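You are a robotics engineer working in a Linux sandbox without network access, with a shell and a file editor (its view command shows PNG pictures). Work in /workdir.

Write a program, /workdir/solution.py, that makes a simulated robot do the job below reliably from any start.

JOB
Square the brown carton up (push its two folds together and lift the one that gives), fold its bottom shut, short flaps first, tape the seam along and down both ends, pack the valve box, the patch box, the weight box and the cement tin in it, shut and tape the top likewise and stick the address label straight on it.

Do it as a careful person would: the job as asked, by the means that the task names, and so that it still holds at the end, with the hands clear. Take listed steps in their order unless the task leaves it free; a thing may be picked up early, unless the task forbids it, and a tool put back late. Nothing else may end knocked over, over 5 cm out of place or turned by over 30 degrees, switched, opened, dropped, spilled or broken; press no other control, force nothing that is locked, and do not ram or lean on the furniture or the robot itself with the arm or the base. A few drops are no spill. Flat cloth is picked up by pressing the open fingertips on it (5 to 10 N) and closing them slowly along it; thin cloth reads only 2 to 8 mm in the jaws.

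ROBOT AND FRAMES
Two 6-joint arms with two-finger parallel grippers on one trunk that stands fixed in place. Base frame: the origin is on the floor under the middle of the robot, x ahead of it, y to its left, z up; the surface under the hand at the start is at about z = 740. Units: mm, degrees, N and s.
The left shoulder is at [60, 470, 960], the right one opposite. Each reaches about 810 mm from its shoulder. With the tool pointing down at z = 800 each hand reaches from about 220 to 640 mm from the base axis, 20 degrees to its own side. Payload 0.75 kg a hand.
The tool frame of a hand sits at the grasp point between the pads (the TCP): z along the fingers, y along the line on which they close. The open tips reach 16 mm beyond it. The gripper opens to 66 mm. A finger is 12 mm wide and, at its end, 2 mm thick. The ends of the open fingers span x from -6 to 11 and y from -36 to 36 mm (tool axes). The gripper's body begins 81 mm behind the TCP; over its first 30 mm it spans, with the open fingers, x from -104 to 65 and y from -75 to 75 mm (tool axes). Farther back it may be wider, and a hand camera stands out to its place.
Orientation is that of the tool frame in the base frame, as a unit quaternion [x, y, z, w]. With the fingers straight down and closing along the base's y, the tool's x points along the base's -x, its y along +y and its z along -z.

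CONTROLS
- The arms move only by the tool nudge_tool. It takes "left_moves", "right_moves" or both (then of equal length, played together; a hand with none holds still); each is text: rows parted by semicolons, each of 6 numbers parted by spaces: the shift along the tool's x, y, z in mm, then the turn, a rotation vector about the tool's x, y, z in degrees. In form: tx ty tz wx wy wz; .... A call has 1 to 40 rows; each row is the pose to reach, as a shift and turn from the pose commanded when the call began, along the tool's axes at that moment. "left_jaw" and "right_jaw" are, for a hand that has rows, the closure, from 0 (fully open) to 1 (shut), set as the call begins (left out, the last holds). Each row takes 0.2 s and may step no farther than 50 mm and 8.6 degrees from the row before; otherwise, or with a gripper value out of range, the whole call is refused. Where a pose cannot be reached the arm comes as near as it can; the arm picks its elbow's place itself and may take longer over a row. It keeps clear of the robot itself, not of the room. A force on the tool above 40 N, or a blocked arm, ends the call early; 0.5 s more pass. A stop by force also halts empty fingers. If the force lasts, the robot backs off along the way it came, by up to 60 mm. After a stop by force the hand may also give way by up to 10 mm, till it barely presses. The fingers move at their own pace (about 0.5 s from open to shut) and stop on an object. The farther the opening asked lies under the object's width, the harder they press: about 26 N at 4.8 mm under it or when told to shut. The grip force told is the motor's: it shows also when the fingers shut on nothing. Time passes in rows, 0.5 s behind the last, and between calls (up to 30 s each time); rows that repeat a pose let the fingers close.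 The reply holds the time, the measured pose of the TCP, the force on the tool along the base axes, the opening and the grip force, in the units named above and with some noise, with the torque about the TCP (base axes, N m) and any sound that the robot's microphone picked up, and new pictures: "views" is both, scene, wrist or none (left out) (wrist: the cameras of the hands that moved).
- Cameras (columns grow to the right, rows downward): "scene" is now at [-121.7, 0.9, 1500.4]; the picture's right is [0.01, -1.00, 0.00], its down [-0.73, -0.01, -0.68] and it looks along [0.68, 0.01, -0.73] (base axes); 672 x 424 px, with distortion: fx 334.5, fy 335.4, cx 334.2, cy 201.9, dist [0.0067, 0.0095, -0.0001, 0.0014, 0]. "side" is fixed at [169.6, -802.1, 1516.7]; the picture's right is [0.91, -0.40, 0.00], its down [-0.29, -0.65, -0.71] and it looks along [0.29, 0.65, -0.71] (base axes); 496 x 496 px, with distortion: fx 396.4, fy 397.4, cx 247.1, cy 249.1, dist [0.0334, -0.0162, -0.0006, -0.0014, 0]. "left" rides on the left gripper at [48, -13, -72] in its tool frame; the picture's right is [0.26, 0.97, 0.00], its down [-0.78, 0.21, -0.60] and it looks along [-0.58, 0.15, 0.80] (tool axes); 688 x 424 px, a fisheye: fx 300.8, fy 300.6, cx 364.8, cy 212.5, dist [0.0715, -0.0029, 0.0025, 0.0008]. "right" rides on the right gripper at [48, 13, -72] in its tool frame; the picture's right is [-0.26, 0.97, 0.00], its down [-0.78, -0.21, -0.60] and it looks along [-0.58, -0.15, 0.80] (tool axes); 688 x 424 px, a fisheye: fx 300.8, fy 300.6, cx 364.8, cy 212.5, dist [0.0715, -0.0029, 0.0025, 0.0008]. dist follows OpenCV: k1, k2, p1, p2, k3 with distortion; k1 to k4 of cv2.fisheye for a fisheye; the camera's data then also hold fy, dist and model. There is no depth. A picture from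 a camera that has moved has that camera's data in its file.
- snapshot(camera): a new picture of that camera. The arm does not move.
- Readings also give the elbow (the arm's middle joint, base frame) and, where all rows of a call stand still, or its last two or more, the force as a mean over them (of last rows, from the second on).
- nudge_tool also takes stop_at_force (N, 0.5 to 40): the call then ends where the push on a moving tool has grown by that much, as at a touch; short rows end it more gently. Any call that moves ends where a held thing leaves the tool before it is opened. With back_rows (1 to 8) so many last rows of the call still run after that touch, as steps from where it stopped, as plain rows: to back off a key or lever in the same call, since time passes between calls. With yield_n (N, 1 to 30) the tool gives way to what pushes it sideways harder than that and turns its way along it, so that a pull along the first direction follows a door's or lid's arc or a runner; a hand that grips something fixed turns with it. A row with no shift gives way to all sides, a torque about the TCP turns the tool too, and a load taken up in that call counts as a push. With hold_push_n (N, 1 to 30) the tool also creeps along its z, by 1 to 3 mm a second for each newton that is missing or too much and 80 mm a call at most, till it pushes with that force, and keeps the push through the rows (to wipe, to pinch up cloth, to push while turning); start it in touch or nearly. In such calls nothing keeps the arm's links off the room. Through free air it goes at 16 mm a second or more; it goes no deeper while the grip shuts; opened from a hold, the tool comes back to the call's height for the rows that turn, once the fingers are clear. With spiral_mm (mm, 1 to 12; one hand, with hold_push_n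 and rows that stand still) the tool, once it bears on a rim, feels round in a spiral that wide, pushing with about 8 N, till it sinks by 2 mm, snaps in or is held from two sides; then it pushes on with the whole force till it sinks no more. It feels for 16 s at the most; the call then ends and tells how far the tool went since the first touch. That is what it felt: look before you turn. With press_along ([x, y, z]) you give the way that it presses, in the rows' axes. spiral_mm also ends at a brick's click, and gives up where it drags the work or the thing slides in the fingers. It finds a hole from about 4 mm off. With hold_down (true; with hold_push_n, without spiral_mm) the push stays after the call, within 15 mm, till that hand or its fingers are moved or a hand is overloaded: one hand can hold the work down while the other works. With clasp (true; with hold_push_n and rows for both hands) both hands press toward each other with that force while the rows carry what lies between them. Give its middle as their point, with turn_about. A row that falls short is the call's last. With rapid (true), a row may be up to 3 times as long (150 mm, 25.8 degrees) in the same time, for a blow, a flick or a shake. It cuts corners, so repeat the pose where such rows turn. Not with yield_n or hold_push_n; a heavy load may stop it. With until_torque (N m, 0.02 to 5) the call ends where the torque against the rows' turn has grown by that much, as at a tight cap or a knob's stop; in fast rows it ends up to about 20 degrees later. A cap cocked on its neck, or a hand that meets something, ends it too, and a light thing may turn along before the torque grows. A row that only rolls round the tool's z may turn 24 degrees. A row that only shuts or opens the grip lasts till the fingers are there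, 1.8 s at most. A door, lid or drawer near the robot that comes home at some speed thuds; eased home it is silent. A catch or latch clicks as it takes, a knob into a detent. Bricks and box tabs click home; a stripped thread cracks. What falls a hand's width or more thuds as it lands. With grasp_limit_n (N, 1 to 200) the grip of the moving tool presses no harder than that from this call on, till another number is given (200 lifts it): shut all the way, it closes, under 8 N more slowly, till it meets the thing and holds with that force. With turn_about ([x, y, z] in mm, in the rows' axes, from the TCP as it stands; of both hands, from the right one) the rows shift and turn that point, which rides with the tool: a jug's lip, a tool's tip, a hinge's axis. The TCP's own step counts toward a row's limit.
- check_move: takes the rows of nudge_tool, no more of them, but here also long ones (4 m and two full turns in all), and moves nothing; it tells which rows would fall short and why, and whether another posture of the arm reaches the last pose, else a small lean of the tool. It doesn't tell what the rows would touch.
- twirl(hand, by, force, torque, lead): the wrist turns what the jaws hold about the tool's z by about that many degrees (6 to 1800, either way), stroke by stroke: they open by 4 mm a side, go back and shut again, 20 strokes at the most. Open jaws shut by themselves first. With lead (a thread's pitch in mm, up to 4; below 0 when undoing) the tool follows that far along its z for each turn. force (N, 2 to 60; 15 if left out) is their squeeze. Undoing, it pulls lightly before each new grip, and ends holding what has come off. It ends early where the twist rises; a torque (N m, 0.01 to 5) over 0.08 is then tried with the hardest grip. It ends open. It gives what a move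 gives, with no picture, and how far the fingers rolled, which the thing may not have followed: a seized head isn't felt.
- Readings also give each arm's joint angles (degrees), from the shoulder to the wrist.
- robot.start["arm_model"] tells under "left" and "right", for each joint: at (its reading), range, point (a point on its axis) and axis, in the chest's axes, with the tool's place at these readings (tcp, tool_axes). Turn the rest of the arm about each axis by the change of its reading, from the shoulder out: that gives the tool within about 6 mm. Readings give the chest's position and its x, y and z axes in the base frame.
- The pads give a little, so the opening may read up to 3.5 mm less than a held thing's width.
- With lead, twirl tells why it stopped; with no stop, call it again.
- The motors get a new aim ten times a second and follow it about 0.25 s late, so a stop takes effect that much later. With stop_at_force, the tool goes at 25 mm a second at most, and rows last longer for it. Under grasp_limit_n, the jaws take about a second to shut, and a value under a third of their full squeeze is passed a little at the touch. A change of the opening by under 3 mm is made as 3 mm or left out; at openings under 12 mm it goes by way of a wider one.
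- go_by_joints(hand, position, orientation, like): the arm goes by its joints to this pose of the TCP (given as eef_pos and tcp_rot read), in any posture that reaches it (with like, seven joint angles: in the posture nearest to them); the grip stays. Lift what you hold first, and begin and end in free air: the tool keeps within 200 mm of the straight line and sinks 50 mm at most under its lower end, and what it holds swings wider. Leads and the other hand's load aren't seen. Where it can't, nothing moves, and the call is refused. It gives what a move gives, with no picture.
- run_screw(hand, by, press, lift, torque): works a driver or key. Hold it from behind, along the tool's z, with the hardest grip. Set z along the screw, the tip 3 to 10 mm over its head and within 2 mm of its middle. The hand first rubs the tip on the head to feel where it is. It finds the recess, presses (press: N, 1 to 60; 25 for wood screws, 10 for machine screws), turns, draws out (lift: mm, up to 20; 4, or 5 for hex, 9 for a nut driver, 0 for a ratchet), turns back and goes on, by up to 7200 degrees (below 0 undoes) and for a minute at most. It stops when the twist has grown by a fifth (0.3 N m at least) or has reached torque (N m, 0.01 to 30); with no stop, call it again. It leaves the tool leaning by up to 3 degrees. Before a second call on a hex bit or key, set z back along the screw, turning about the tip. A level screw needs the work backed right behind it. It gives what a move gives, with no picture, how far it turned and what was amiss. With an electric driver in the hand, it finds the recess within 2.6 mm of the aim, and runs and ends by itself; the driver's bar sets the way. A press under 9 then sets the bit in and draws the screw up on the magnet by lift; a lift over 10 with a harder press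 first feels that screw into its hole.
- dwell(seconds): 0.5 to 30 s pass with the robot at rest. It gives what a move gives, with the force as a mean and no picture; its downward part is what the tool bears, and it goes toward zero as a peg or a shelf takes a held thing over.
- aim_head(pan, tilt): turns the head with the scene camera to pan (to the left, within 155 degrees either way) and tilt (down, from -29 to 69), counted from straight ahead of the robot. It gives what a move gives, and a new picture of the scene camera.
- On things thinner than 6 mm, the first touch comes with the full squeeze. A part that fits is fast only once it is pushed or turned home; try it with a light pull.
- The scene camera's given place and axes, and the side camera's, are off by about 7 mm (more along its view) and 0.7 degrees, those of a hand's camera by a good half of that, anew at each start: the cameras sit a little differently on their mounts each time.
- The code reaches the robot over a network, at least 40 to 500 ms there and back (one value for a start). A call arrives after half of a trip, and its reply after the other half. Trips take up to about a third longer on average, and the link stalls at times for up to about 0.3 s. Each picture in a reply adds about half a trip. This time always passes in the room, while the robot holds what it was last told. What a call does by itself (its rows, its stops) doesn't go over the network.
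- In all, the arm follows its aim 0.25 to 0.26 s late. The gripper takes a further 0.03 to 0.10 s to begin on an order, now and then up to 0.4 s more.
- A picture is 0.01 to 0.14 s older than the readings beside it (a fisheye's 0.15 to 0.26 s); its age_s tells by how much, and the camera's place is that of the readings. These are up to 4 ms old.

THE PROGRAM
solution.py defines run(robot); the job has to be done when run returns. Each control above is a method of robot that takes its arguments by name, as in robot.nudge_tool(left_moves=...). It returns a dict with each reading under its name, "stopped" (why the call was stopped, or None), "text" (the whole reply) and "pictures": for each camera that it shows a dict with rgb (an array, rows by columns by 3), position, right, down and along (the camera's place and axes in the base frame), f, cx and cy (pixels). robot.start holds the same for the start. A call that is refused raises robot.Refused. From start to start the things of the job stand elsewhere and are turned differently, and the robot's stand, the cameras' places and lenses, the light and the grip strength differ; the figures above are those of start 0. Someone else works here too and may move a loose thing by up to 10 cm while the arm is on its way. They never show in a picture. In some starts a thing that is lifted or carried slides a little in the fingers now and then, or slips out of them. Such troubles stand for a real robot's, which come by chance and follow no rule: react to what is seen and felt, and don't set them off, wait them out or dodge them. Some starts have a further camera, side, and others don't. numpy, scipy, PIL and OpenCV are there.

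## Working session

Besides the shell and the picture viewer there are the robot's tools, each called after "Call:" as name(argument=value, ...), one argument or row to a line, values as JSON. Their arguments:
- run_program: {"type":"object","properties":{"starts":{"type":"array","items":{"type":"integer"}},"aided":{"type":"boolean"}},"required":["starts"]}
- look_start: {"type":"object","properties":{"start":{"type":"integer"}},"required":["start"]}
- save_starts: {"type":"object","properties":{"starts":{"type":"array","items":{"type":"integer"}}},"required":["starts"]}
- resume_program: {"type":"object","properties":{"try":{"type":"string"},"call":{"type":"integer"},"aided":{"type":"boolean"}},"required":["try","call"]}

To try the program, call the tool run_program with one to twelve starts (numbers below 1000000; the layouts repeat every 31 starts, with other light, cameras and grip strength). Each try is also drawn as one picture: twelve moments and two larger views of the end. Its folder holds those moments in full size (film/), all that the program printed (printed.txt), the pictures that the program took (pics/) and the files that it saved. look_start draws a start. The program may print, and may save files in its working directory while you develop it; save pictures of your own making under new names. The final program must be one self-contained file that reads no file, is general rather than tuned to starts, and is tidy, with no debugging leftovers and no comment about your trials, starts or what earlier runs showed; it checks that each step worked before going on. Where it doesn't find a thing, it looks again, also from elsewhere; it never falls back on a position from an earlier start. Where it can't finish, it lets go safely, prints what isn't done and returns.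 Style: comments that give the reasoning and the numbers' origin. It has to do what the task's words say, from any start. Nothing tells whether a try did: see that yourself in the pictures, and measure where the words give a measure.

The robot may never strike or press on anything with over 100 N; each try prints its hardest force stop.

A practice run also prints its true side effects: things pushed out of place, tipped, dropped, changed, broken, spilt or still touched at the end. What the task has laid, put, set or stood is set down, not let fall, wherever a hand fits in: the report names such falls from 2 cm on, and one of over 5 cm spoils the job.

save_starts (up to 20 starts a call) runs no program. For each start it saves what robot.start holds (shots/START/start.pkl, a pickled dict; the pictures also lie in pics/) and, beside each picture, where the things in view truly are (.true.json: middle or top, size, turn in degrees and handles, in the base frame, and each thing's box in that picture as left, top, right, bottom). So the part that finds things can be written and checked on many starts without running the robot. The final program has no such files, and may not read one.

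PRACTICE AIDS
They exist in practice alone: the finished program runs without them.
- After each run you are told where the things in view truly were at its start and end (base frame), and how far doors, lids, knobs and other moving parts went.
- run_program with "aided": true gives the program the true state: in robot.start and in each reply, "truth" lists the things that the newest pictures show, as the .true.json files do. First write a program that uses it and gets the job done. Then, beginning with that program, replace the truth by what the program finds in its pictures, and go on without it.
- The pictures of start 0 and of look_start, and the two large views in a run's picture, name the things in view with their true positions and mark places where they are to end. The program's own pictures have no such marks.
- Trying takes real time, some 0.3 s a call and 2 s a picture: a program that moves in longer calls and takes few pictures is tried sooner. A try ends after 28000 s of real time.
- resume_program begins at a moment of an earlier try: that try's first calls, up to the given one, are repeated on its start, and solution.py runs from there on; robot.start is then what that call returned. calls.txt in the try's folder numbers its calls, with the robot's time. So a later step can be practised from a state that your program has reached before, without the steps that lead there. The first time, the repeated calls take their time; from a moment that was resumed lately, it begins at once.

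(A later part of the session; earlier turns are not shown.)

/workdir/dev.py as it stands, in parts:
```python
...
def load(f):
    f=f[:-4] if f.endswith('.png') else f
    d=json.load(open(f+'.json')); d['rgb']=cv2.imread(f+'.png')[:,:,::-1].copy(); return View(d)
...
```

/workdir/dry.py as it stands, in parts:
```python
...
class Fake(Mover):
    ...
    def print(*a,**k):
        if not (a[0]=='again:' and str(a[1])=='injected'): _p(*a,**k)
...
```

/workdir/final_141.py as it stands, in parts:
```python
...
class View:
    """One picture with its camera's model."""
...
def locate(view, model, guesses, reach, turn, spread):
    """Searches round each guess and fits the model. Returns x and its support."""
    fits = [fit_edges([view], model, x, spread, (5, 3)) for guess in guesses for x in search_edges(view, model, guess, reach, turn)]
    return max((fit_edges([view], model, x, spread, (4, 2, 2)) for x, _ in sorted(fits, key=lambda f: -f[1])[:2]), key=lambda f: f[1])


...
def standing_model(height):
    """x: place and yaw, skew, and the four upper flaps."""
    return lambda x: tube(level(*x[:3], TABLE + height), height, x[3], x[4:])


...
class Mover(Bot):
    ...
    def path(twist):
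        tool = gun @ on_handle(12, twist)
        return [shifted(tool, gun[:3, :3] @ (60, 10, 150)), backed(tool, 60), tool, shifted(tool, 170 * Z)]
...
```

View /workdir/v/a.png

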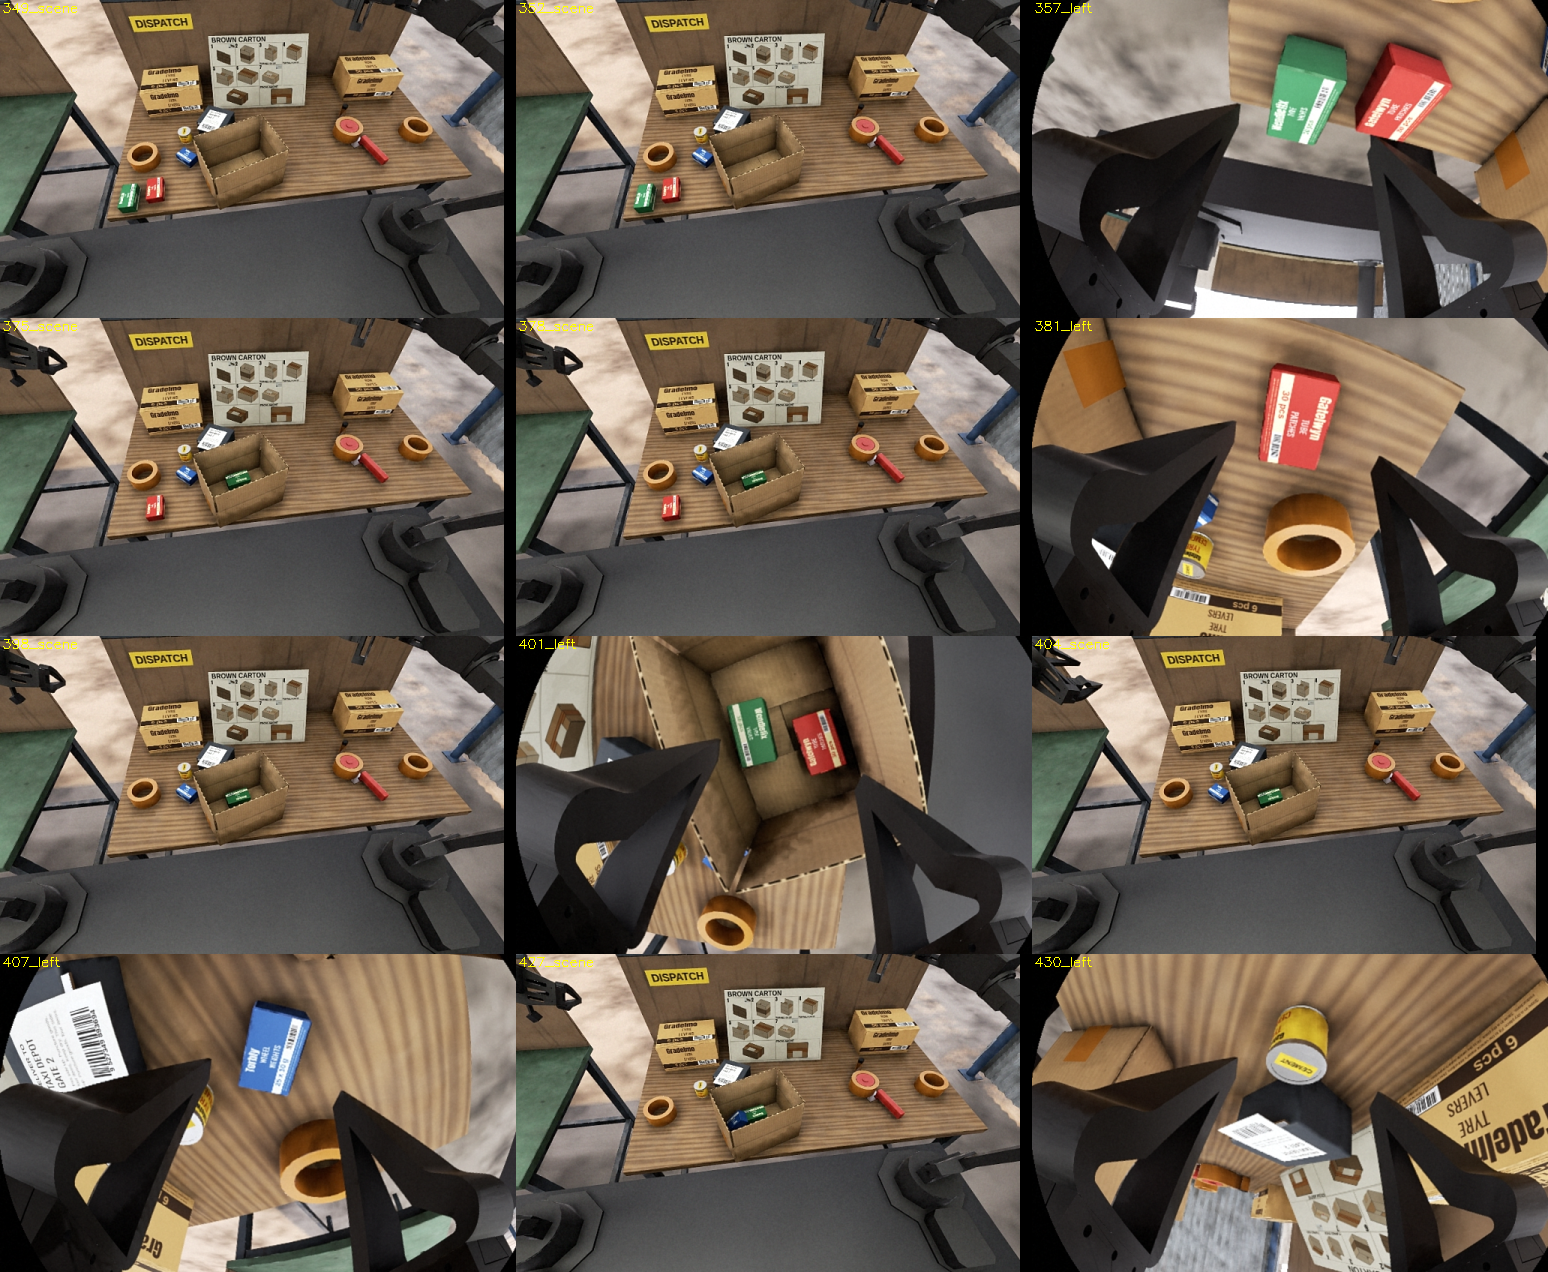

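```bash
cd /workdir && P=runs/141_start112/pics; python3 - <<'EOF'
import cv2,numpy as np
P='runs/141_start112/pics/'
ims=[]
for n in (453,468,481,494,507,524,537,549,562,575):
    im=cv2.imread(P+f'{n}_scene.png')[110:310,220:480]
    im=cv2.resize(im,None,fx=1.2,fy=1.2); cv2.putText(im,str(n),(2,14),0,0.5,(0,255,255),1); ims.append(im)
cv2.imwrite('v/a.png',np.vstack([np.hstack(ims[:5]),np.hstack(ims[5:])]))
EOF
sed -n 262,313p src/h_job.py; grep -n "def see_good" -A42 src/g_job.py; grep -n "SLOTS" src/*.py
```

```text
        """A gap in the tape gets a second strip over it."""
        for strips in range(3):
            self.put_gun_back()
            if self.tape_is_whole():
                return
            if strips < 2:
                print("Taping again, as the tape has a gap.")
                self.lay_tape()
        raise Trouble("the tape has a gap")

    # ------------------------------------------------------------ moving the carton

    def clasp(self, hands, steps, jaws):
        """Takes the carton between the hands and through some steps. hands(*step, mm off the walls) gives their poses."""
        bot, way = self.bot, steps[0][0][:3, 1]

        def poses(some, out):
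            return {hand: [hands(*step, out)[hand] for step in some] for hand in (L, R)}

        bot.grip(jaws, 1)
        for hand, beside in poses(steps, 18).items():
            bot.travel(hand, [shifted(beside[0], 70 * Z)] + beside + poses(steps[-1:], -10)[hand])
        bot.move(poses(steps[:1], 18), mm=20)
        bot.settle(L, R)
        # 13 mm of give between the two arms clasps with about 10 N. With the joints' friction on top of it,
        # much more would read as a force stop; so the clasp is also eased for the last step.
        for out in range(-3, -22, -2):
            bot.move(poses(steps[:1], out), mm=6, rest=1)
            give = sum(arm.lag(MIRROR[hand] * way) for hand, arm in bot.arm.items())
            log("give", out, round(give, 1), *[arm.force for arm in bot.arm.values()])  # dev
            if give > 8:
                break
        else:
            raise Trouble("the carton isn't between the hands")
        out -= (13 - give) / 2
        held = poses(steps[:-1], out)
        bot.move({hand: held[hand] + poses(steps[-1:], out + 1.5)[hand] for hand in (L, R)}, mm=10, deg=5, rest=1)
        kt("carried"); rep()  # dev
        bot.move(poses(steps[-1:], 18), mm=5)
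        bot.shift({L: 70 * Z, R: 70 * Z}, mm=12)

    def true_up(self):
        """The standing carton may have sheared, and its flaps would then jam. It is held for 5 s some way past square."""
        for k in range(5):
            if abs(self.skew) < 5 + k / 2:
                return
            past = np.clip(-(0.3 + 0.2 * k) * self.skew, -15, 15)
            axis = at_level(self.top, ON_FLAPS - 24)
            self.clasp(truing, [(axis, twist, askew_for_reach(axis)) for twist in [self.skew] + [past] * 25 + [0]], {L: OPEN, R: 0})
            self.see_flaps()
        raise Trouble("the carton won't stand square")

87:    def see_good(self, name):
88-        """Finds a good on the bench, or else in the open carton, and then strikes it off."""
89-        packing = self.top is not None and self.top[2, 3] < TABLE + ON_BOTTOM + 1 and self.top[2, 2] > 0.9
90-        for view in self.bot.views(L, [self.top[:2, 3], *LEFT_SPOTS] if packing else LEFT_SPOTS):
91-            # Farther to the right lies the gun, whose handle would pass for the patch box.
92-            for miss, good in find_good(view, name, lambda p: on_bench(p) and p[1] > -380):
93-                if packing and np.all(np.abs(at(inv(self.top), good.frame[:3, 3])[:2]) < (HALF_SHORT, HALF_LONG)):
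94-                    log(name, "in carton", good.size, at(inv(self.top), good.frame[:3, 3]), "%.1f" % miss)  # dev
95-                    del self.goods[name]
96-                    return self.room.solids.pop(name, None)
97-                if miss < 4.5:
98-                    return self.note_good(good)
99-        raise Trouble(f"the {name} isn't seen")
100-
101-    def note_gun(self, frame):
102-        self.gun = frame
103-        self.room.solids["gun"] = gun_solids(frame)
104-        log("gun", frame[:3, 3], round(yaw_of(frame)), frame[2, 2])  # dev
105-
106-    def see_flat(self, view, guess, reach, turn):
107-        x, support = locate(view, flat_model, [guess], reach, turn, (8, 8, 3))
108-        log("flat", x, "%.2f" % support, carton_words())  # dev
109-        if support < 0.4:
110-            raise Trouble("the flat carton isn't seen")
111-        self.flat = level(*x)
112-        self.room.solids["carton"] = [Solid(self.flat, (-FLAT_HALF, -FLAT_LONG, 0), (FLAT_HALF, 0, 14))]
113-
114-    def look_round(self):
115-        bot = self.bot
116-        log(bot.errors)  # dev
117-        if self.again:
118-            bot.call("aim_head", pan=-8 + 6 * (-1) ** self.again, tilt=46 + 3 * self.again)
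119-        bot.clear_off(L, R)
120-        view = bot.see()
121-        self.see_flat(view, (450, -20, 0), (140, 180), 36)
122-        self.see_label()
123-        for name in SIZES:
124-            self.see_good(name)
125-        if not self.see_gun():
126-            raise Trouble("the tape gun isn't seen")
127-        self.room.map_bench(view, [at(good.frame, good.corners) for good in self.goods.values()]
128-                            + [at(self.flat, block((-FLAT_HALF - 8, FLAT_HALF + 8), (-FLAT_LONG - 8, 8), (0, 12))),
129-                               at(self.label, block((-58, 90), (-62, 62), (-75, 0))),
src/f_moves.py:262:SLOTS = {VALVE: (33, -58, 30), PATCH: (-33, 35, 5), WEIGHT: (33, 35, 5), TIN: (-33, -56, 30)}
src/f_moves.py:267:    across, along, slant = SLOTS[good.name]
src/g_job.py:218:        wanted = SLOTS[good.name][2]
src/h_job.py:375:            above, tool = (shifted(p, -inward * np.sign(SLOTS[name][0]) * top[:3, 0]) for p in path[1:])
```

View /workdir/v/a.png

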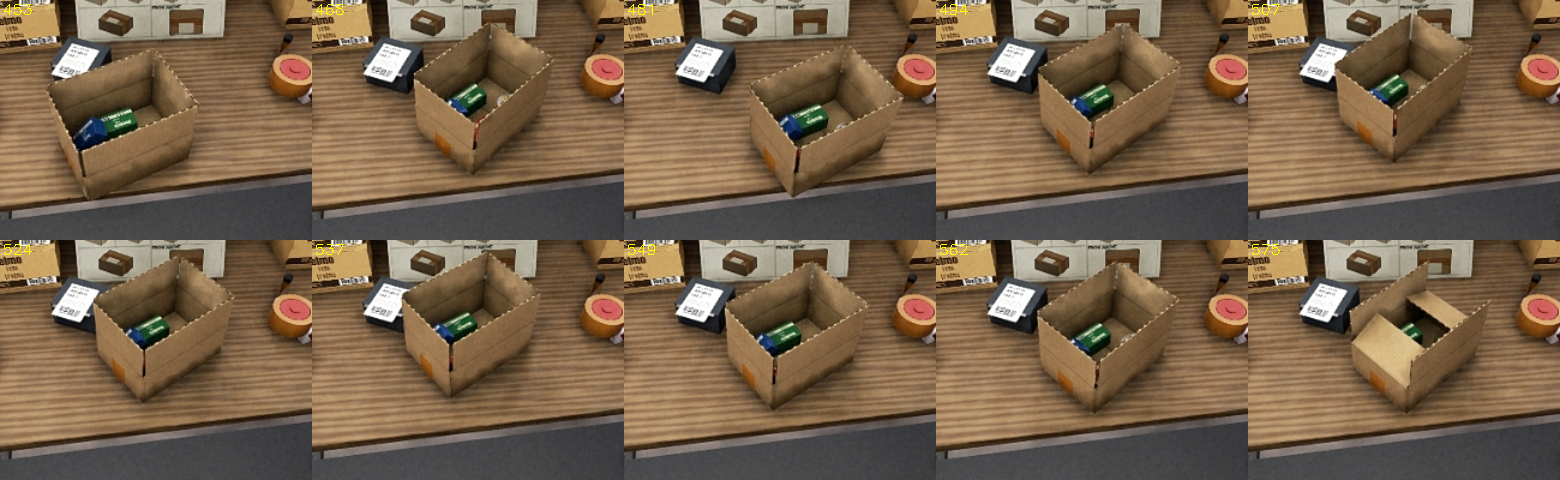

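```bash
cd /workdir && sed -n 1,90p src/g_job.py; grep -n "class View" -A40 src/b_view.py | head -70; ls t6*.py
```

```text
# ---------------------------------------------------------------- the job

FIXED = ("stand", "back", "spares", "feeder", "nook", "gun")
# Angles of the four upper flaps: standing, shut, and as they spring back while they are folded one after the other.
UPRIGHT, SHUT = (0, 0, 0, 0), (90, 90, 90, 90)
HALF_FOLDED = ((65, 65, 0, 0), (75, 75, 40, 0), (75, 75, 40, 40))
# Where the roller presses on the end walls: the tape goes about 55 mm down, as on the picture board.
TAPE_HEIGHTS = (-9, -28, -44)
# Where the hands' cameras search for what the head's doesn't find.
LEFT_SPOTS = grid((330, 470, 600), (150, -100))
RIGHT_SPOTS = grid((440, 300, 580), (-680, -420))


def on_bench(point):
    return 200 < point[0] < 690 and -620 < point[1] < 700


class Job:
    def __init__(self, robot):
        self.bot = Mover(robot)
        self.goods, self.carried = {}, None
        self.gun = self.gun_home = self.hold = self.label = self.twist = self.flat = self.top = None
        self.squaring_spot = self.taping_spot = self.packing_spot = self.sweep = None
        self.again, self.opened, self.shut, self.skew = 0, False, False, 0.0

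    @property
    def room(self):
        return self.bot.room

    def steps(self):
        def shutting(side):
            return [(f"fold the {side}'s short flaps", self.fold_short), (f"fold the {side}'s long flaps", self.fold_long),
                    (f"tape the {side}", self.lay_tape), (f"put the gun back and check the {side}'s tape", self.finish_taping)]

        return ([("calibrate", self.bot.survey), ("find the things", self.look_round), ("make room", self.make_room),
                 ("square the carton up", self.square_up), ("stand it up", self.stand_up)]
                + shutting("bottom") + [("turn the carton over", self.turn_over)]
                + [(f"pack the {name}", functools.partial(self.pack, name)) for name in SIZES]
                + [("slide the carton back", self.slide_back)] + shutting("top")
                + [("stick the label on", self.stick_label), ("check the label", self.check_label)])

    def attempt(self, step, count=6):
        """Each step begins from how things are, so after trouble it can be done again."""
        for k in range(count):
            self.again = k
            try:
                if self.again:
                    self.recover()
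                return step()
            except Trouble as trouble:
                print("again:", trouble, [(f.name, f.lineno) for f in traceback.extract_tb(trouble.__traceback__)][1:4])  # dev
                if k == count - 1:
                    raise
                print(f"Trying again, as {trouble}.")

    def recover(self):
        """Takes the hands out of touch, and sets a carried good down again or finds where it fell."""
        holding = self.holding_shut()
        if holding:
            # A stop takes the push off both hands, and the flaps would lift this one.
            self.bot.move({L: holding_seam(self.top, -30)}, mm=8)
        self.bot.back_off(R)
        if not holding:
            self.bot.back_off(L)
        if self.carried and self.bot.arm[L].load is not None:
            self.set_down(self.carried[0])
        self.carried = None
        for name in [name for name in self.goods if name not in self.room.solids]:
            self.see_good(name)

    def let_go(self):
        """Leaves everything lying and the hands clear, as far as that can still be done."""
        for step in (self.recover, self.put_gun_back, lambda: self.bot.back_off(L), lambda: self.bot.clear_off(L, R)):
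                step()

    # ------------------------------------------------------------ looking

    def note_good(self, good):
        self.goods[good.name] = good
        self.room.solids[good.name] = [good_solid(good)]
        t = Spy.T.get(good.name)  # dev
        log(good.name, good.size, good.frame[:2, 3], round(yaw_of(good.frame)), t and ("err", good.frame[:2, 3] - t["centre"][:2], round(wrap(yaw_of(good.frame) - t["yaw"], 180)), t["tilt"]))  # dev

    def see_good(self, name):
        """Finds a good on the bench, or else in the open carton, and then strikes it off."""
        packing = self.top is not None and self.top[2, 3] < TABLE + ON_BOTTOM + 1 and self.top[2, 2] > 0.9
        for view in self.bot.views(L, [self.top[:2, 3], *LEFT_SPOTS] if packing else LEFT_SPOTS):
10:class View:
11-    """One picture with its camera's model."""
12-
13-    def __init__(self, picture):
14-        self.rgb = picture["rgb"]
15-        u, _, vt = np.linalg.svd(np.column_stack([picture["right"], picture["down"], picture["along"]]))
16-        self.pose = pose(picture["position"], u @ vt)
17-        self.f = vec(picture["f"], picture.get("fy", picture["f"]))
18-        self.c = vec(picture["cx"], picture["cy"])
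19-        self.k = np.array(picture.get("dist", np.zeros(5)), float)
20-        self.fisheye = picture.get("model") == "fisheye"
21-        r, g, b = np.moveaxis(np.log(self.rgb.astype(np.float32) + 4), 2, 0)
22-        self.tone = np.dstack([r - g, g - b, (r + g + b) / 3])
23-
24-    @property
25-    def eye(self):
26-        return self.pose[:3, 3]
27-
28-    def _bend(self, a):
29-        k = self.k
30-        return a * (1 + k[0] * a ** 2 + k[1] * a ** 4 + k[2] * a ** 6 + k[3] * a ** 8)
31-
32-    def _warp(self, x, y):
33-        k = self.k
34-        r2 = np.minimum(x * x + y * y, 4.0)
35-        g = 1 + r2 * (k[0] + r2 * (k[1] + r2 * k[4]))
36-        return (x * g + 2 * k[2] * x * y + k[3] * (r2 + 2 * x * x),
37-                y * g + k[2] * (r2 + 2 * y * y) + 2 * k[3] * x * y)
38-
39-    def pixel(self, points):
40-        x, y, z = np.moveaxis(at(inv(self.pose), points), -1, 0)
41-        if self.fisheye:
42-            r = np.hypot(x, y) + 1e-9
43-            g = self._bend(np.minimum(np.arctan2(r, z), 1.7)) / r
44-            u, v = x * g, y * g
45-        else:
46-            z = np.maximum(z, 1.0)
47-            u, v = self._warp(x / z, y / z)
48-        return np.stack([u, v], -1) * self.f + self.c
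49-
50-    def ray(self, pixels):
t6.py
t60.py
t61.py
t62.py
t63.py
t64.py
t65.py
t66.py
```

```bash
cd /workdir
cat > t67.py <<'EOF'
# fits the open carton in the head pictures of slide_back
import sys,glob,json,os,numpy as np
from PIL import Image
import importlib.util
spec=importlib.util.spec_from_file_location('S','final_141.py'); S=importlib.util.module_from_spec(spec); spec.loader.exec_module(S)
def view(f):
    j=json.load(open(f[:-3]+'json')); j['rgb']=np.array(Image.open(f).convert('RGB')); return S.View(j)
run,start=sys.argv[1:3]
g=(345,-55,18)
for n in sys.argv[3:]:
    v=view(f'runs/{run}_start{start}/pics/{n}_scene.png')
    x,s=S.locate(v,S.standing_model(S.ON_BOTTOM),[(*g,0,0,0,0,0)],(108,108),30,(8,8,3,3,8,8,8,8))
    print(n,np.round(x[:4],1),round(s,2)); g=(400,-170,35)
EOF
python3 t67.py 141 112 453 468 481 494 507 524 537 549 562; sed -n 420,545p runs/141_start112/calls.txt | awk '{printf "%s:%s:%s ", $1,$2,substr($4,1,4)}'; echo; sed -n 1,2p runs/141_start115/printed.txt | cut -c1-100;  awk '{printf "%s:%s:%s ", $1,$2,substr($4,1,2)}' runs/141_start115/calls.txt | cut -c1-100; ls runs/141_start115/pics/*.png | sed 's/.*\///; s/.png//' | tr '\n' ' '
```

```text
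453 [350.8 -45.2  18.3   0.7] 0.6
468 [ 4.127e+02 -1.613e+02  3.700e+01  3.000e-01] 0.59
481 [ 340.7 -203.2   21.5    0.4] 0.58
494 [ 409.7 -162.9   29.8    0.8] 0.61
507 [ 4.491e+02 -1.325e+02  3.750e+01  4.000e-01] 0.63
524 [ 440.7 -147.2   28.8    0.9] 0.62
537 [ 454.4 -139.3   28.5    0.8] 0.62
549 [ 418.1 -160.3   26.7    0.7] 0.61
562 [ 4.155e+02 -1.610e+02  3.500e+01  2.000e-01] 0.61
420:1008.9:nudg 421:1010.7:nudg 422:1012.0:nudg 423:1014.0:nudg 424:1015.4:nudg 425:1021.4:nudg 426:1023.4:nudg 427:1025.5:nudg 428:1031.6:nudg 429:1035.4:nudg 430:1035.9:snap 431:1037.5:nudg 432:1045.0:nudg 433:1048.9:nudg 434:1050.8:nudg 435:1052.2:nudg 436:1054.2:nudg 437:1055.5:nudg 438:1061.5:nudg 439:1063.4:nudg 440:1065.6:nudg 441:1071.7:nudg 442:1075.8:nudg 443:1076.3:snap 444:1077.9:nudg 445:1084.2:nudg 446:1088.6:nudg 447:1090.4:nudg 448:1091.7:nudg 449:1093.8:nudg 450:1095.1:nudg 451:1101.5:nudg 452:1103.5:nudg 453:1105.7:nudg 454:1113.2:nudg 455:1116.8:nudg 456:1117.2:snap 457:1118.9:nudg 458:1124.9:nudg 459:1128.7:nudg 460:1130.6:nudg 461:1131.9:nudg 462:1133.9:nudg 463:1135.2:nudg 464:1141.4:nudg 465:1143.5:nudg 466:1145.8:nudg 467:1151.8:nudg 468:1155.7:nudg 469:1156.1:snap 470:1157.7:nudg 471:1163.8:nudg 472:1167.6:nudg 473:1169.4:nudg 474:1170.9:nudg 475:1172.9:nudg 476:1174.2:nudg 477:1181.8:nudg 478:1183.8:nudg 479:1186.2:nudg 480:1187.8:nudg 481:1191.5:nudg 482:1193.5:nudg 483:1197.3:nudg 484:1201.3:nudg 485:1204.3:nudg 486:1204.8:snap 487:1207.0:nudg 488:1213.3:nudg 489:1216.9:nudg 490:1218.7:nudg 491:1220.0:nudg 492:1222.0:nudg 493:1223.4:nudg 494:1230.6:nudg 495:1232.6:nudg 496:1234.8:nudg 497:1242.2:nudg 498:1245.9:nudg 499:1246.3:snap 500:1248.0:nudg 501:1254.2:nudg 502:1257.9:nudg 503:1259.8:nudg 504:1261.1:nudg 505:1263.1:nudg 506:1271.4:nudg 507:1273.3:nudg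 508:1275.4:nudg 509:1282.9:nudg 510:1286.6:nudg 511:1287.1:snap 512:1288.7:nudg 513:1296.5:nudg 514:1300.4:nudg 515:1302.2:nudg 516:1303.5:nudg 517:1305.6:nudg 518:1307.1:nudg 519:1313.7:nudg 520:1315.7:nudg 521:1317.9:nudg 522:1323.9:nudg 523:1328.2:nudg 524:1328.7:snap 525:1331.1:nudg 526:1333.2:go_b 527:1342.2:nudg 528:1344.2:nudg 529:1351.7:nudg 530:1353.3:nudg 531:1354.7:nudg 532:1361.5:nudg 533:1372.5:dwel 534:1375.8:nudg 535:1380.0:nudg 536:1383.2:nudg 537:1383.7:snap 538:1388.1:nudg 539:1389.8:nudg 540:1392.0:go_b 541:1400.2:nudg 542:1401.4:nudg 543:1402.9:nudg 544:1404.3:nudg 545:1407.5:nudg 
Trying again, as a move was stopped in row 2 (right hand): the force on the tool passed its limit at
Trying again, as a move was stopped in row 2 (right hand): the force on the tool passed its limit at
1:0.9:go 2:2.0:go 3:4.8:nu 4:5.2:sn 5:5.7:sn 6:9.1:nu 7:9.4:sn 8:9.9:sn 9:11.8:ai 10:12.3:sn 11:14.7
000_left 000_right 000_scene 000_side 004_left 006_right 008_left 009_right 010_scene 011_scene 012_scene 013_scene 014_scene 015_scene 016_scene 017_scene 019_left 020_right 023_left 024_right 027_left 028_right 031_left 032_right 035_left 036_right 038_left 039_right 044_scene 045_scene 047_scene 049_scene 051_scene 053_scene 055_scene 059_left 081_left 101_left 121_scene 131_scene 148_scene 164_scene 174_scene 209_scene 222_scene 225_scene 236_scene 273_scene 277_right 280_right 290_right 293_right 297_right 308_right 330_right 346_right 359_scene 362_scene 363_scene 366_right 369_scene 386_scene 401_scene 404_scene 409_left 427_scene 430_scene 433_left 450_scene 453_left 456_scene 460_left 477_scene 480_scene 483_left 500_scene 503_left 506_scene 522_scene 532_scene 565_scene 569_right 572_right 581_right 584_right 588_right 604_right 624_right 641_right 654_scene 657_scene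 658_scene 661_right 664_scene 666_scene 671_left 685_right 699_scene 700_scene 
```

```bash
cd /workdir && cat > t68.py <<'EOF'
# slide_back history from the head pictures of all late runs
import sys,glob,json,os,numpy as np
from PIL import Image
import importlib.util
from multiprocessing import Pool
spec=importlib.util.spec_from_file_location('S','final_141.py'); S=importlib.util.module_from_spec(spec); spec.loader.exec_module(S)
def view(f):
    j=json.load(open(f[:-3]+'json')); j['rgb']=np.array(Image.open(f).convert('RGB')); return S.View(j)
def one(d):
    P=sorted(glob.glob(d+'/pics/*.png'),key=lambda f:int(os.path.basename(f).split('_')[0]))
    cam=[os.path.basename(f)[:-4].split('_')[1] for f in P]
    # the longest run of head pictures in the second half that follows a left picture and precedes a right one
    out=[]
    ks=[k for k in range(len(P)//2,len(P)-12) if cam[k]=='left' and cam[k+1]=='scene']
    if not ks: return d,[]
    k=ks[-1]+1; g=(345,-55,18); run=[]
    while cam[k]=='scene': run.append(P[k]); k+=1
    for f in run[:-2]:
        x,s=S.locate(view(f),S.standing_model(S.ON_BOTTOM),[(*g,0,0,0,0,0)],(108,108),30,(8,8,3,3,8,8,8,8))
        out.append('(%.0f,%.0f,%.0f)'%tuple(x[:3])+('?' if s<0.45 else '')); g=(400,-170,35)
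    return d,out
if __name__=='__main__':
    ds=[d for r in sys.argv[1:] for d in sorted(glob.glob(f'runs/{r}_start*'))]
    with Pool(2) as p:
        for d,o in p.imap(one,ds): print(d[5:],*o,flush=True)
EOF
time python3 t68.py 124 126 127 128 129 130 132 139 140 141
```

```text
124_start62 (335,-60,19) (388,-187,37) (388,-187,37) (387,-186,37) (387,-187,37) (388,-187,38) (387,-187,38)? (386,-188,38)? (343,-177,39)? (387,-189,38)? (367,-161,39)? (386,-186,38)?
124_start63 (367,-57,20) (411,-188,38) (411,-187,38) (409,-188,38) (409,-187,38) (410,-187,38) (410,-189,37) (409,-189,38) (373,-179,38)? (411,-191,38)? (437,-96,9)? (413,-188,38)?
124_start64
124_start65 (369,-60,20) (423,-189,39) (424,-189,38) (422,-190,38) (422,-188,38) (423,-187,39) (422,-188,38) (422,-190,38) (383,-141,37)? (422,-191,39)? (434,-202,40)? (423,-189,39)?
124_start66 (329,-67,18) (412,-178,39) (413,-179,38) (412,-177,39) (411,-177,39) (413,-177,39) (364,-103,64)? (410,-181,40)? (344,-135,40)? (390,-110,66)? (396,-163,38)? (417,-187,40)?
124_start67 (332,-53,18) (335,-63,18) (384,-186,38) (384,-187,38) (382,-188,38) (383,-186,38) (382,-186,38) (384,-187,37)? (383,-186,38)? (341,-175,39)? (386,-186,38)? (357,-150,38)? (388,-189,38)?
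126_start68 (338,-57,16) (338,-57,16) (381,-194,37) (381,-193,37) (379,-194,37) (380,-193,37) (380,-194,36) (380,-194,36) (380,-196,37) (335,-178,37)? (384,-195,37)? (372,-103,4)? (384,-192,37)?
126_start69 (364,-43,17) (408,-184,37) (407,-183,37) (402,-183,37)? (404,-183,36) (405,-183,36)? (456,-73,5)? (402,-181,37)? (375,-135,45)? (408,-183,37)? (451,-84,-0)? (410,-183,37)?
126_start70 (351,-72,17) (410,-196,36) (410,-196,36) (400,-195,36) (400,-195,36)? (400,-196,37) (400,-198,36)? (412,-203,37)? (411,-210,37)? (402,-199,37)? (410,-204,37)? (405,-198,37)?
126_start71 (358,-44,17) (415,-167,38) (416,-169,38) (415,-168,38) (414,-168,38) (415,-169,38) (415,-170,38) (414,-166,38)? (501,-57,65)? (402,-140,7)? (418,-111,13)? (420,-169,38)?
126_start72 (365,-50,20) (399,-165,40) (397,-162,40) (395,-161,40)? (389,-168,39)? (454,-180,33)? (431,-70,7)? (395,-163,41)? (363,-161,40)? (393,-168,36)? (375,-82,10)? (400,-168,42)?
126_start73 (347,-63,16) (397,-199,36) (396,-199,36) (395,-200,36) (395,-199,36) (395,-201,36) (429,-134,5)? (395,-199,36) (362,-186,37)? (401,-199,37)? (379,-166,36)? (401,-196,36)
127_start74 (367,-45,17) (417,-176,38) (416,-176,38) (414,-175,38) (416,-175,38) (415,-175,37) (415,-175,38)? (415,-176,38)? (381,-130,36)? (417,-176,37)? (403,-156,38)? (450,-60,0)?
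127_start75 (390,-55,23) (419,-169,39) (420,-168,38) (417,-172,38) (417,-172,39) (415,-173,38) (417,-170,38) (415,-172,38) (415,-172,38)? (417,-172,38)? (499,-108,19)? (419,-170,38)? (402,-106,10)? (423,-174,39)?
127_start76 (335,-60,17) (388,-191,37) (388,-191,36) (386,-191,37) (387,-190,36) (387,-192,37) (515,-122,3)? (387,-191,37) (345,-169,38)? (389,-190,37)? (364,-153,36)? (391,-190,37)?
127_start77 (345,-63,20) (422,-181,37) (419,-178,37) (413,-180,37) (413,-180,37) (413,-179,37) (500,-110,0) (413,-180,37)? (418,-120,10)? (405,-118,3)? (503,-113,4)? (415,-179,36)?
127_start78 (381,-54,17) (408,-170,39) (409,-169,38) (406,-170,39) (408,-169,39) (409,-168,39) (458,-100,5) (407,-170,38)? (474,-102,8)? (411,-168,38)? (463,-105,4)? (411,-166,39)?
127_start79 (350,-52,21) (390,-183,37) (391,-185,37) (392,-183,37) (391,-183,37) (390,-184,37) (426,-74,49)? (374,-151,18)? (352,-134,3)? (377,-134,5)? (383,-168,38)? (396,-183,37)?
128_start80 (347,-75,16) (404,-206,35)
128_start81 (361,-49,18) (416,-186,37)
128_start82 (359,-69,16) (409,-204,36)
128_start83 (397,-55,19) (427,-175,39)
128_start84 (327,-64,18) (388,-192,39)
128_start85 (349,-60,16) (409,-185,37)
129_start86 (339,-58,20) (394,-188,38) (394,-188,38) (392,-188,38) (393,-187,38) (392,-187,38) (492,-118,6) (491,-114,3) (360,-180,38)? (513,-113,4)? (377,-99,2)? (400,-192,39)?
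129_start87 (362,-42,19) (410,-177,37) (407,-176,37) (403,-176,38) (404,-175,37) (403,-175,37) (403,-175,36)? (405,-177,37)? (380,-123,47)? (410,-174,37)? (503,-66,11)? (413,-175,38)?multiprocessing.pool.RemoteTraceback: 
"""
Traceback (most recent call last):
  File "/workdir/t68.py", line 17, in one
    while cam[k]=='scene': run.append(P[k]); k+=1
          ~~~^^^
IndexError: list index out of range
"""

The above exception was the direct cause of the following exception:

Traceback (most recent call last):
  File "/workdir/t68.py", line 25, in <module>
    for d,o in p.imap(one,ds): print(d[5:],*o,flush=True)
               ~~~~~~^^^^^^^^
IndexError: list index out of range

real	1m8.095s
user	2m10.651s
sys	0m2.484s
```

```bash
cd /workdir && sed -i "s/while cam\[k\]=='scene'/while k<len(cam) and cam[k]=='scene'/" t68.py && python3 t68.py 132 139 141; for d in runs/12[4679]_start* runs/130_start* runs/140_start*; do echo -n "${d#runs/} "; awk '/slide the carton back/{f=1} /top.s short/{f=0} f&&/standing/{printf "%s | ", substr($0,index($0,"["),32)}' $d/log.txt; echo; done | head -50; grep -n "slide the carton back" -A14 runs/140_start109/log.txt | cut -c1-200
```

```text
132_start100 (346,-50,18) (399,-178,37)
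132_start101 (339,-58,19) (374,-190,36)
132_start102 (359,-72,16) (412,-204,35)
132_start103 (373,-72,20) (395,-187,37)
132_start98 (352,-49,19) (405,-182,37)
132_start99 (358,-61,15) (390,-200,36)
139_start104 (353,-61,17) (392,-194,36)
139_start105 (355,-51,19) (402,-188,37)
139_start106
139_start107 (352,-59,18) (387,-197,36)
139_start108 (356,-64,19) (414,-188,40)
139_start109 (380,-62,19) (408,-181,35)
141_start112 (351,-45,18) (413,-161,37) (341,-203,22) (410,-163,30) (449,-133,38) (441,-147,29) (454,-139,29) (418,-160,27) (416,-161,35)
141_start113 (358,-58,18) (409,-192,35)
141_start114 (383,-65,19) (396,-200,36)
141_start115 (345,-58,19) (409,-181,40)
141_start116 (356,-68,19) (417,-189,38)
141_start117 (362,-53,19) (429,-184,39)
124_start62 [ 401.7 -185.3   37.8   -0.1   6 | 
124_start63 [ 398.6 -190.3   37.4    0.9   5 | 
124_start64 
124_start65 [ 403.1 -186.4   38.2    0.6   5 | 
124_start66 [ 413.2 -173.4   38.9   -1.    6 | 
124_start67 [ 396.9 -186.9   38.2   -0.3   6 | 
126_start68 [ 392.9 -191.9   37.3   -0.1   6 | 
126_start69 [ 389.9 -191.9   36.6    1.3   6 | 
126_start70 [ 402.2 -189.1   36.2    1.8   5 | 
126_start71 [ 413.3 -180.1   37.6    0.4   6 | 
126_start72 [ 414.5 -174.2   40.    -2.2   6 | 
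126_start73 [ 392.2 -194.7   35.5    1.1   5 | 
127_start74 [ 405.  -182.2   37.4    0.3   5 | 
127_start75 [ 416.1 -175.5   37.2    0.5   5 | 
127_start76 [ 400.8 -182.2   36.6    0.7   5 | 
127_start77 [ 413.9 -174.5   36.9    0.7   5 | 
127_start78 [ 412.3 -174.8   38.4   -1.1   6 | 
127_start79 [ 398.6 -186.4   37.4    0.5   6 | 
129_start86 [ 402.9 -184.4   38.3   -0.2   5 | 
129_start87 [ 399.4 -187.2   36.8    1.3   5 | 
129_start88 
129_start89 [ 416.5 -181.8   38.3   -0.7   6 | 
129_start90 [ 404.7 -180.7   37.3    0.6   5 | 
129_start91 [ 403.4 -190.3   35.7    1.4   5 | 
129_start92 [ 400.7 -186.1   36.4    2.    5 | 
130_start88 [ 397.1 -186.3   37.1    0.2   6 | 
130_start93 [ 397.  -188.4   37.6   -1.    6 | 
130_start94 [ 400.  -189.    36.1    0.4   6 | 
130_start95 [ 399.1 -185.7   37.9   -0.4   6 | 
130_start96 [ 401.5 -187.2   38.2    0.4   5 | 
130_start97 [ 401.  -183.9   41.2   -3.1   6 | 
140_start106 [ 397.6 -190.4   37.6    0.5   5 | 
140_start109 [ 414.4 -171.9   36.5    1.1   5 | 
140_start110 [ 400.9 -183.4   36.7    0.8   6 | 
140_start111 [ 399.5 -182.2   37.8    0.1   6 | 
140_start91 
229:#469 === done 14 slide the carton back cpu 2 t None
230-#470 flip left [ 10.  -15.   95.   90.   25.   26.3] False
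231-#478 short K [ 415.3 -172.5  792.3] yaw 36.6 l_z 0.00 h_z 1.00 th 88 lb=89 rb=89 kb=90 lt=110 rt=116 ft=0
232-#478  l at [ 372.6 -111.   834.4] err [ 2.9 -1.6  9.3] [-1.  -0.3  0.6] F [ 1.4 -5.2  7.4] w 65.8
233-#478  r at [ 459.4 -231.3  828.1] err [-1.7  3.2  2.9] [ 0.8 -0.4  0.4] F [-10.7  -1.    7. ] w 66.0
234-#483 standing [ 414.4 -171.9   36.5    1.1   57.7   73.    -1.3   -0.2] 0.58 K [ 415.2 -172.5  792. ] yaw 36.6 l_z -0.00 h_z 1.00 th 88 lt=68 rt=70 ft=0 kt=1
235-#483 === done 15 fold the top's short flaps cpu 1 t None
236-#485 flip left [  10.   -15.    95.     0.   -25.  -160.9] False
237-#494 wedged K [ 415.5 -172.5  792.4] yaw 36.5 l_z 0.00 h_z 1.00 th 88 lb=89 rb=89 fb=90 kb=90 lt=95 rt=99 ft=0 kt=1
238-#494  r at [ 415.6 -172.3  823.6] err [-0.6 -1.7 -2.2] [-0.1  0.3 -0.4] F [2.5 2.5 7.6] w 48.5
239-#496 pinch l at [417.  -28.1 907.5] err [ 0.6  0.4 -1.5] [ 0.5 -0.  -0.3] F [-6.8  7.4  3.8] w 2.5
240-#498 55 K [ 415.5 -173.3  792.3] yaw 36.4 l_z -0.00 h_z 1.00 th 88 rb=89 fb=90 kb=90 lt=96 rt=100 ft=50 kt=1
241-#498  l at [376.8 -59.  882.6] err [3.8 1.7 1.7] [-0.7  0.7  0.6] F [-4.3 11.7  8.9] w 3.0
242-#498  r at [ 415.6 -173.   822. ] err [-0.6 -2.4 -3.8] [-0.1  0.3 -0.3] F [0.2 0.7 4.9] w 49.0
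243-#502 80 K [ 415.5 -173.   792.3] yaw 36.5 l_z 0.00 h_z 1.00 th 88 lb=89 fb=90 kb=90 lt=89 rt=88 ft=75 kt=1
```

```bash
cd /workdir && P=runs/141_start115/pics; python3 mont.py v/a.png 3 0.75 $P/121_scene.png $P/131_scene.png $P/148_scene.png $P/164_scene.png $P/174_scene.png $P/209_scene.png $P/222_scene.png $P/225_scene.png $P/236_scene.png; sed -n 400,494p src/g_job.py
```

```text
        bot.shift({R: 45 * Z + 3 * push}, mm=5)
        kt("lifted"); rep("", [R])  # dev
        flat = self.flat @ pose((0, at(inv(self.flat) @ left.pose, TIP * Z)[1], 0))
        bot.move({R: [raising(flat, angle) for angle in (22, 30, 40, 48)]}, mm=6, deg=3)
        kt("48"); rep("", [R])  # dev
        # The left hand leans back, out of the rising wall's way.
        bot.move({L: at_left_fold(flat, -3, 2, 50), R: raising(flat, 56)}, mm=5, deg=3)
        bot.send({R: [raising(flat, angle) for angle in range(58, 87, 2)]})
        kt("86"); rep("", [R])  # dev
        bot.move({L: [shifted(left.aim, 40 * Z), shearing(flat @ pose(-120 * Y), 90)[L]]}, mm=10, deg=3)
        return flat

    def bend(self, base, start, end):
        """Bends the walls from the angle start to end, and holds them while the creases set."""
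        bot, home, back = self.bot, lying_spot(self.flat), end < 90
        path = [shearing(blend(base, home, s), start + s * (end - start), 0, back) for s in np.linspace(0, 1, 20)]
        bot.move({hand: [step[hand] for step in path] for hand in (L, R)}, mm=10)
        kt("bent %d" % end); rep()  # dev
        bot.call("dwell", seconds=15)
        path = [shearing(home, angle, out, back) for angle, out in ((end, 0), ((end + 90) / 2, 3), (90, 10), (90, 40))]
        bot.move({hand: [step[hand] for step in path] + [shifted(path[-1][hand], 50 * Z)] for hand in (L, R)}, mm=10)

    def fit_lying(self, view, skews):
        home = lying_spot(self.flat)
        guesses = [(*at(home, (0, HALF_SHORT * sin(skew), 0))[:2], yaw_of(home), skew) for skew in skews]
        return locate(view, lying_model, guesses, *(((90, 90), 30) if self.again else ((36, 60), 9)), (8, 8, 3, 8))

    def see_lying(self, skews):
        """Returns the frame under the lying carton, and by how much its walls lean."""
        self.bot.clear_off(L, R)
        x, support = self.fit_lying(self.bot.see(), skews)
        log("lying", x, "%.2f" % support, carton_words())  # dev
        if support < 0.4:
            raise Trouble("the opened carton isn't seen")
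        self.top = lying_frame(x)
        wide = 125 + abs(HALF_SHORT * sin(x[3]))
        self.room.solids["carton"] = [Solid(level(*x[:3]), (-140, -wide, 0), (140, wide, 180))]
        return level(*x[:3]) @ pose(-HALF_SHORT * sin(x[3]) * Y), x[3]

    def square_up(self):
        """The creases keep about 0.7 of a bend that is held, more or less by the card; so bend, look and bend again."""
        bot, end = self.bot, 126
        if not self.opened:
            self.slide_flat()
            self.flat, self.opened = self.pry_open(), True
            self.room.solids["carton"] = [Solid(lying_spot(self.flat), (-150, -150, 0), (150, 150, 180))]
            self.bend(self.flat @ pose(-120 * Y), 90, end)
        for _ in range(5):
            base, skew = self.see_lying((-30, -15, 0, 15))
            # Friction in the creases holds the walls anywhere within some degrees; that is put right once it stands.
            if -5 < skew < 10:
                return
            end = min(140, max(end, 110) - 0.8 * skew) if skew < 0 else 75
            path = [shearing(base, 90 + skew, out, skew > 0) for out in (40, 0)]
            for hand in (L, R):
                bot.travel(hand, [shifted(path[0][hand], 50 * Z), path[0][hand], shearing(lying_spot(self.flat), end, 0, skew > 0)[hand]])
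            bot.move({hand: [step[hand] for step in path] for hand in (L, R)}, mm=15, jaws={L: OPEN, R: OPEN})
            self.bend(base, 90 + skew, end)
        raise Trouble("the carton won't stay square")

    def stands(self):
        self.bot.clear_off(L, R)
        view = self.bot.see()
        standing, lying = self.fit_standing(view, self.taping_spot, [UPRIGHT], 2)[1], self.fit_lying(view, [0])[1]
        log("stands %.2f lies %.2f" % (standing, lying))  # dev
        return standing > lying

    def stand_up(self):
        if not (self.again and self.stands()):
            if self.again:
                self.square_up()
            self.tip_up()
            if not self.stands():
                raise Trouble("the carton has fallen back")
        self.top = self.taping_spot
        self.see_flaps(UPRIGHT, doubt=1)

    def pinch(self, hand):
        """The card reads over 2 mm in the jaws."""
        self.bot.grip({hand: 0}, grasp_limit_n=200)
        rep("pinch", [hand])  # dev
        if self.bot.arm[hand].width < 1:
            raise Trouble("the flap isn't in the fingers")

    def tip_up(self):
        bot = self.bot
        path = standing_path(self.top, self.taping_spot)
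        bot.grip({R: 44}, 1)
        bot.travel(R, path)
        bot.settle(R)
        bot.move({R: path[1]}, mm=15)
        self.pinch(R)
        bot.move({R: path[2:-1]}, mm=12, deg=4, rest=2)
        kt("up"); rep("", [R])  # dev
        bot.grip({R: 30})
```

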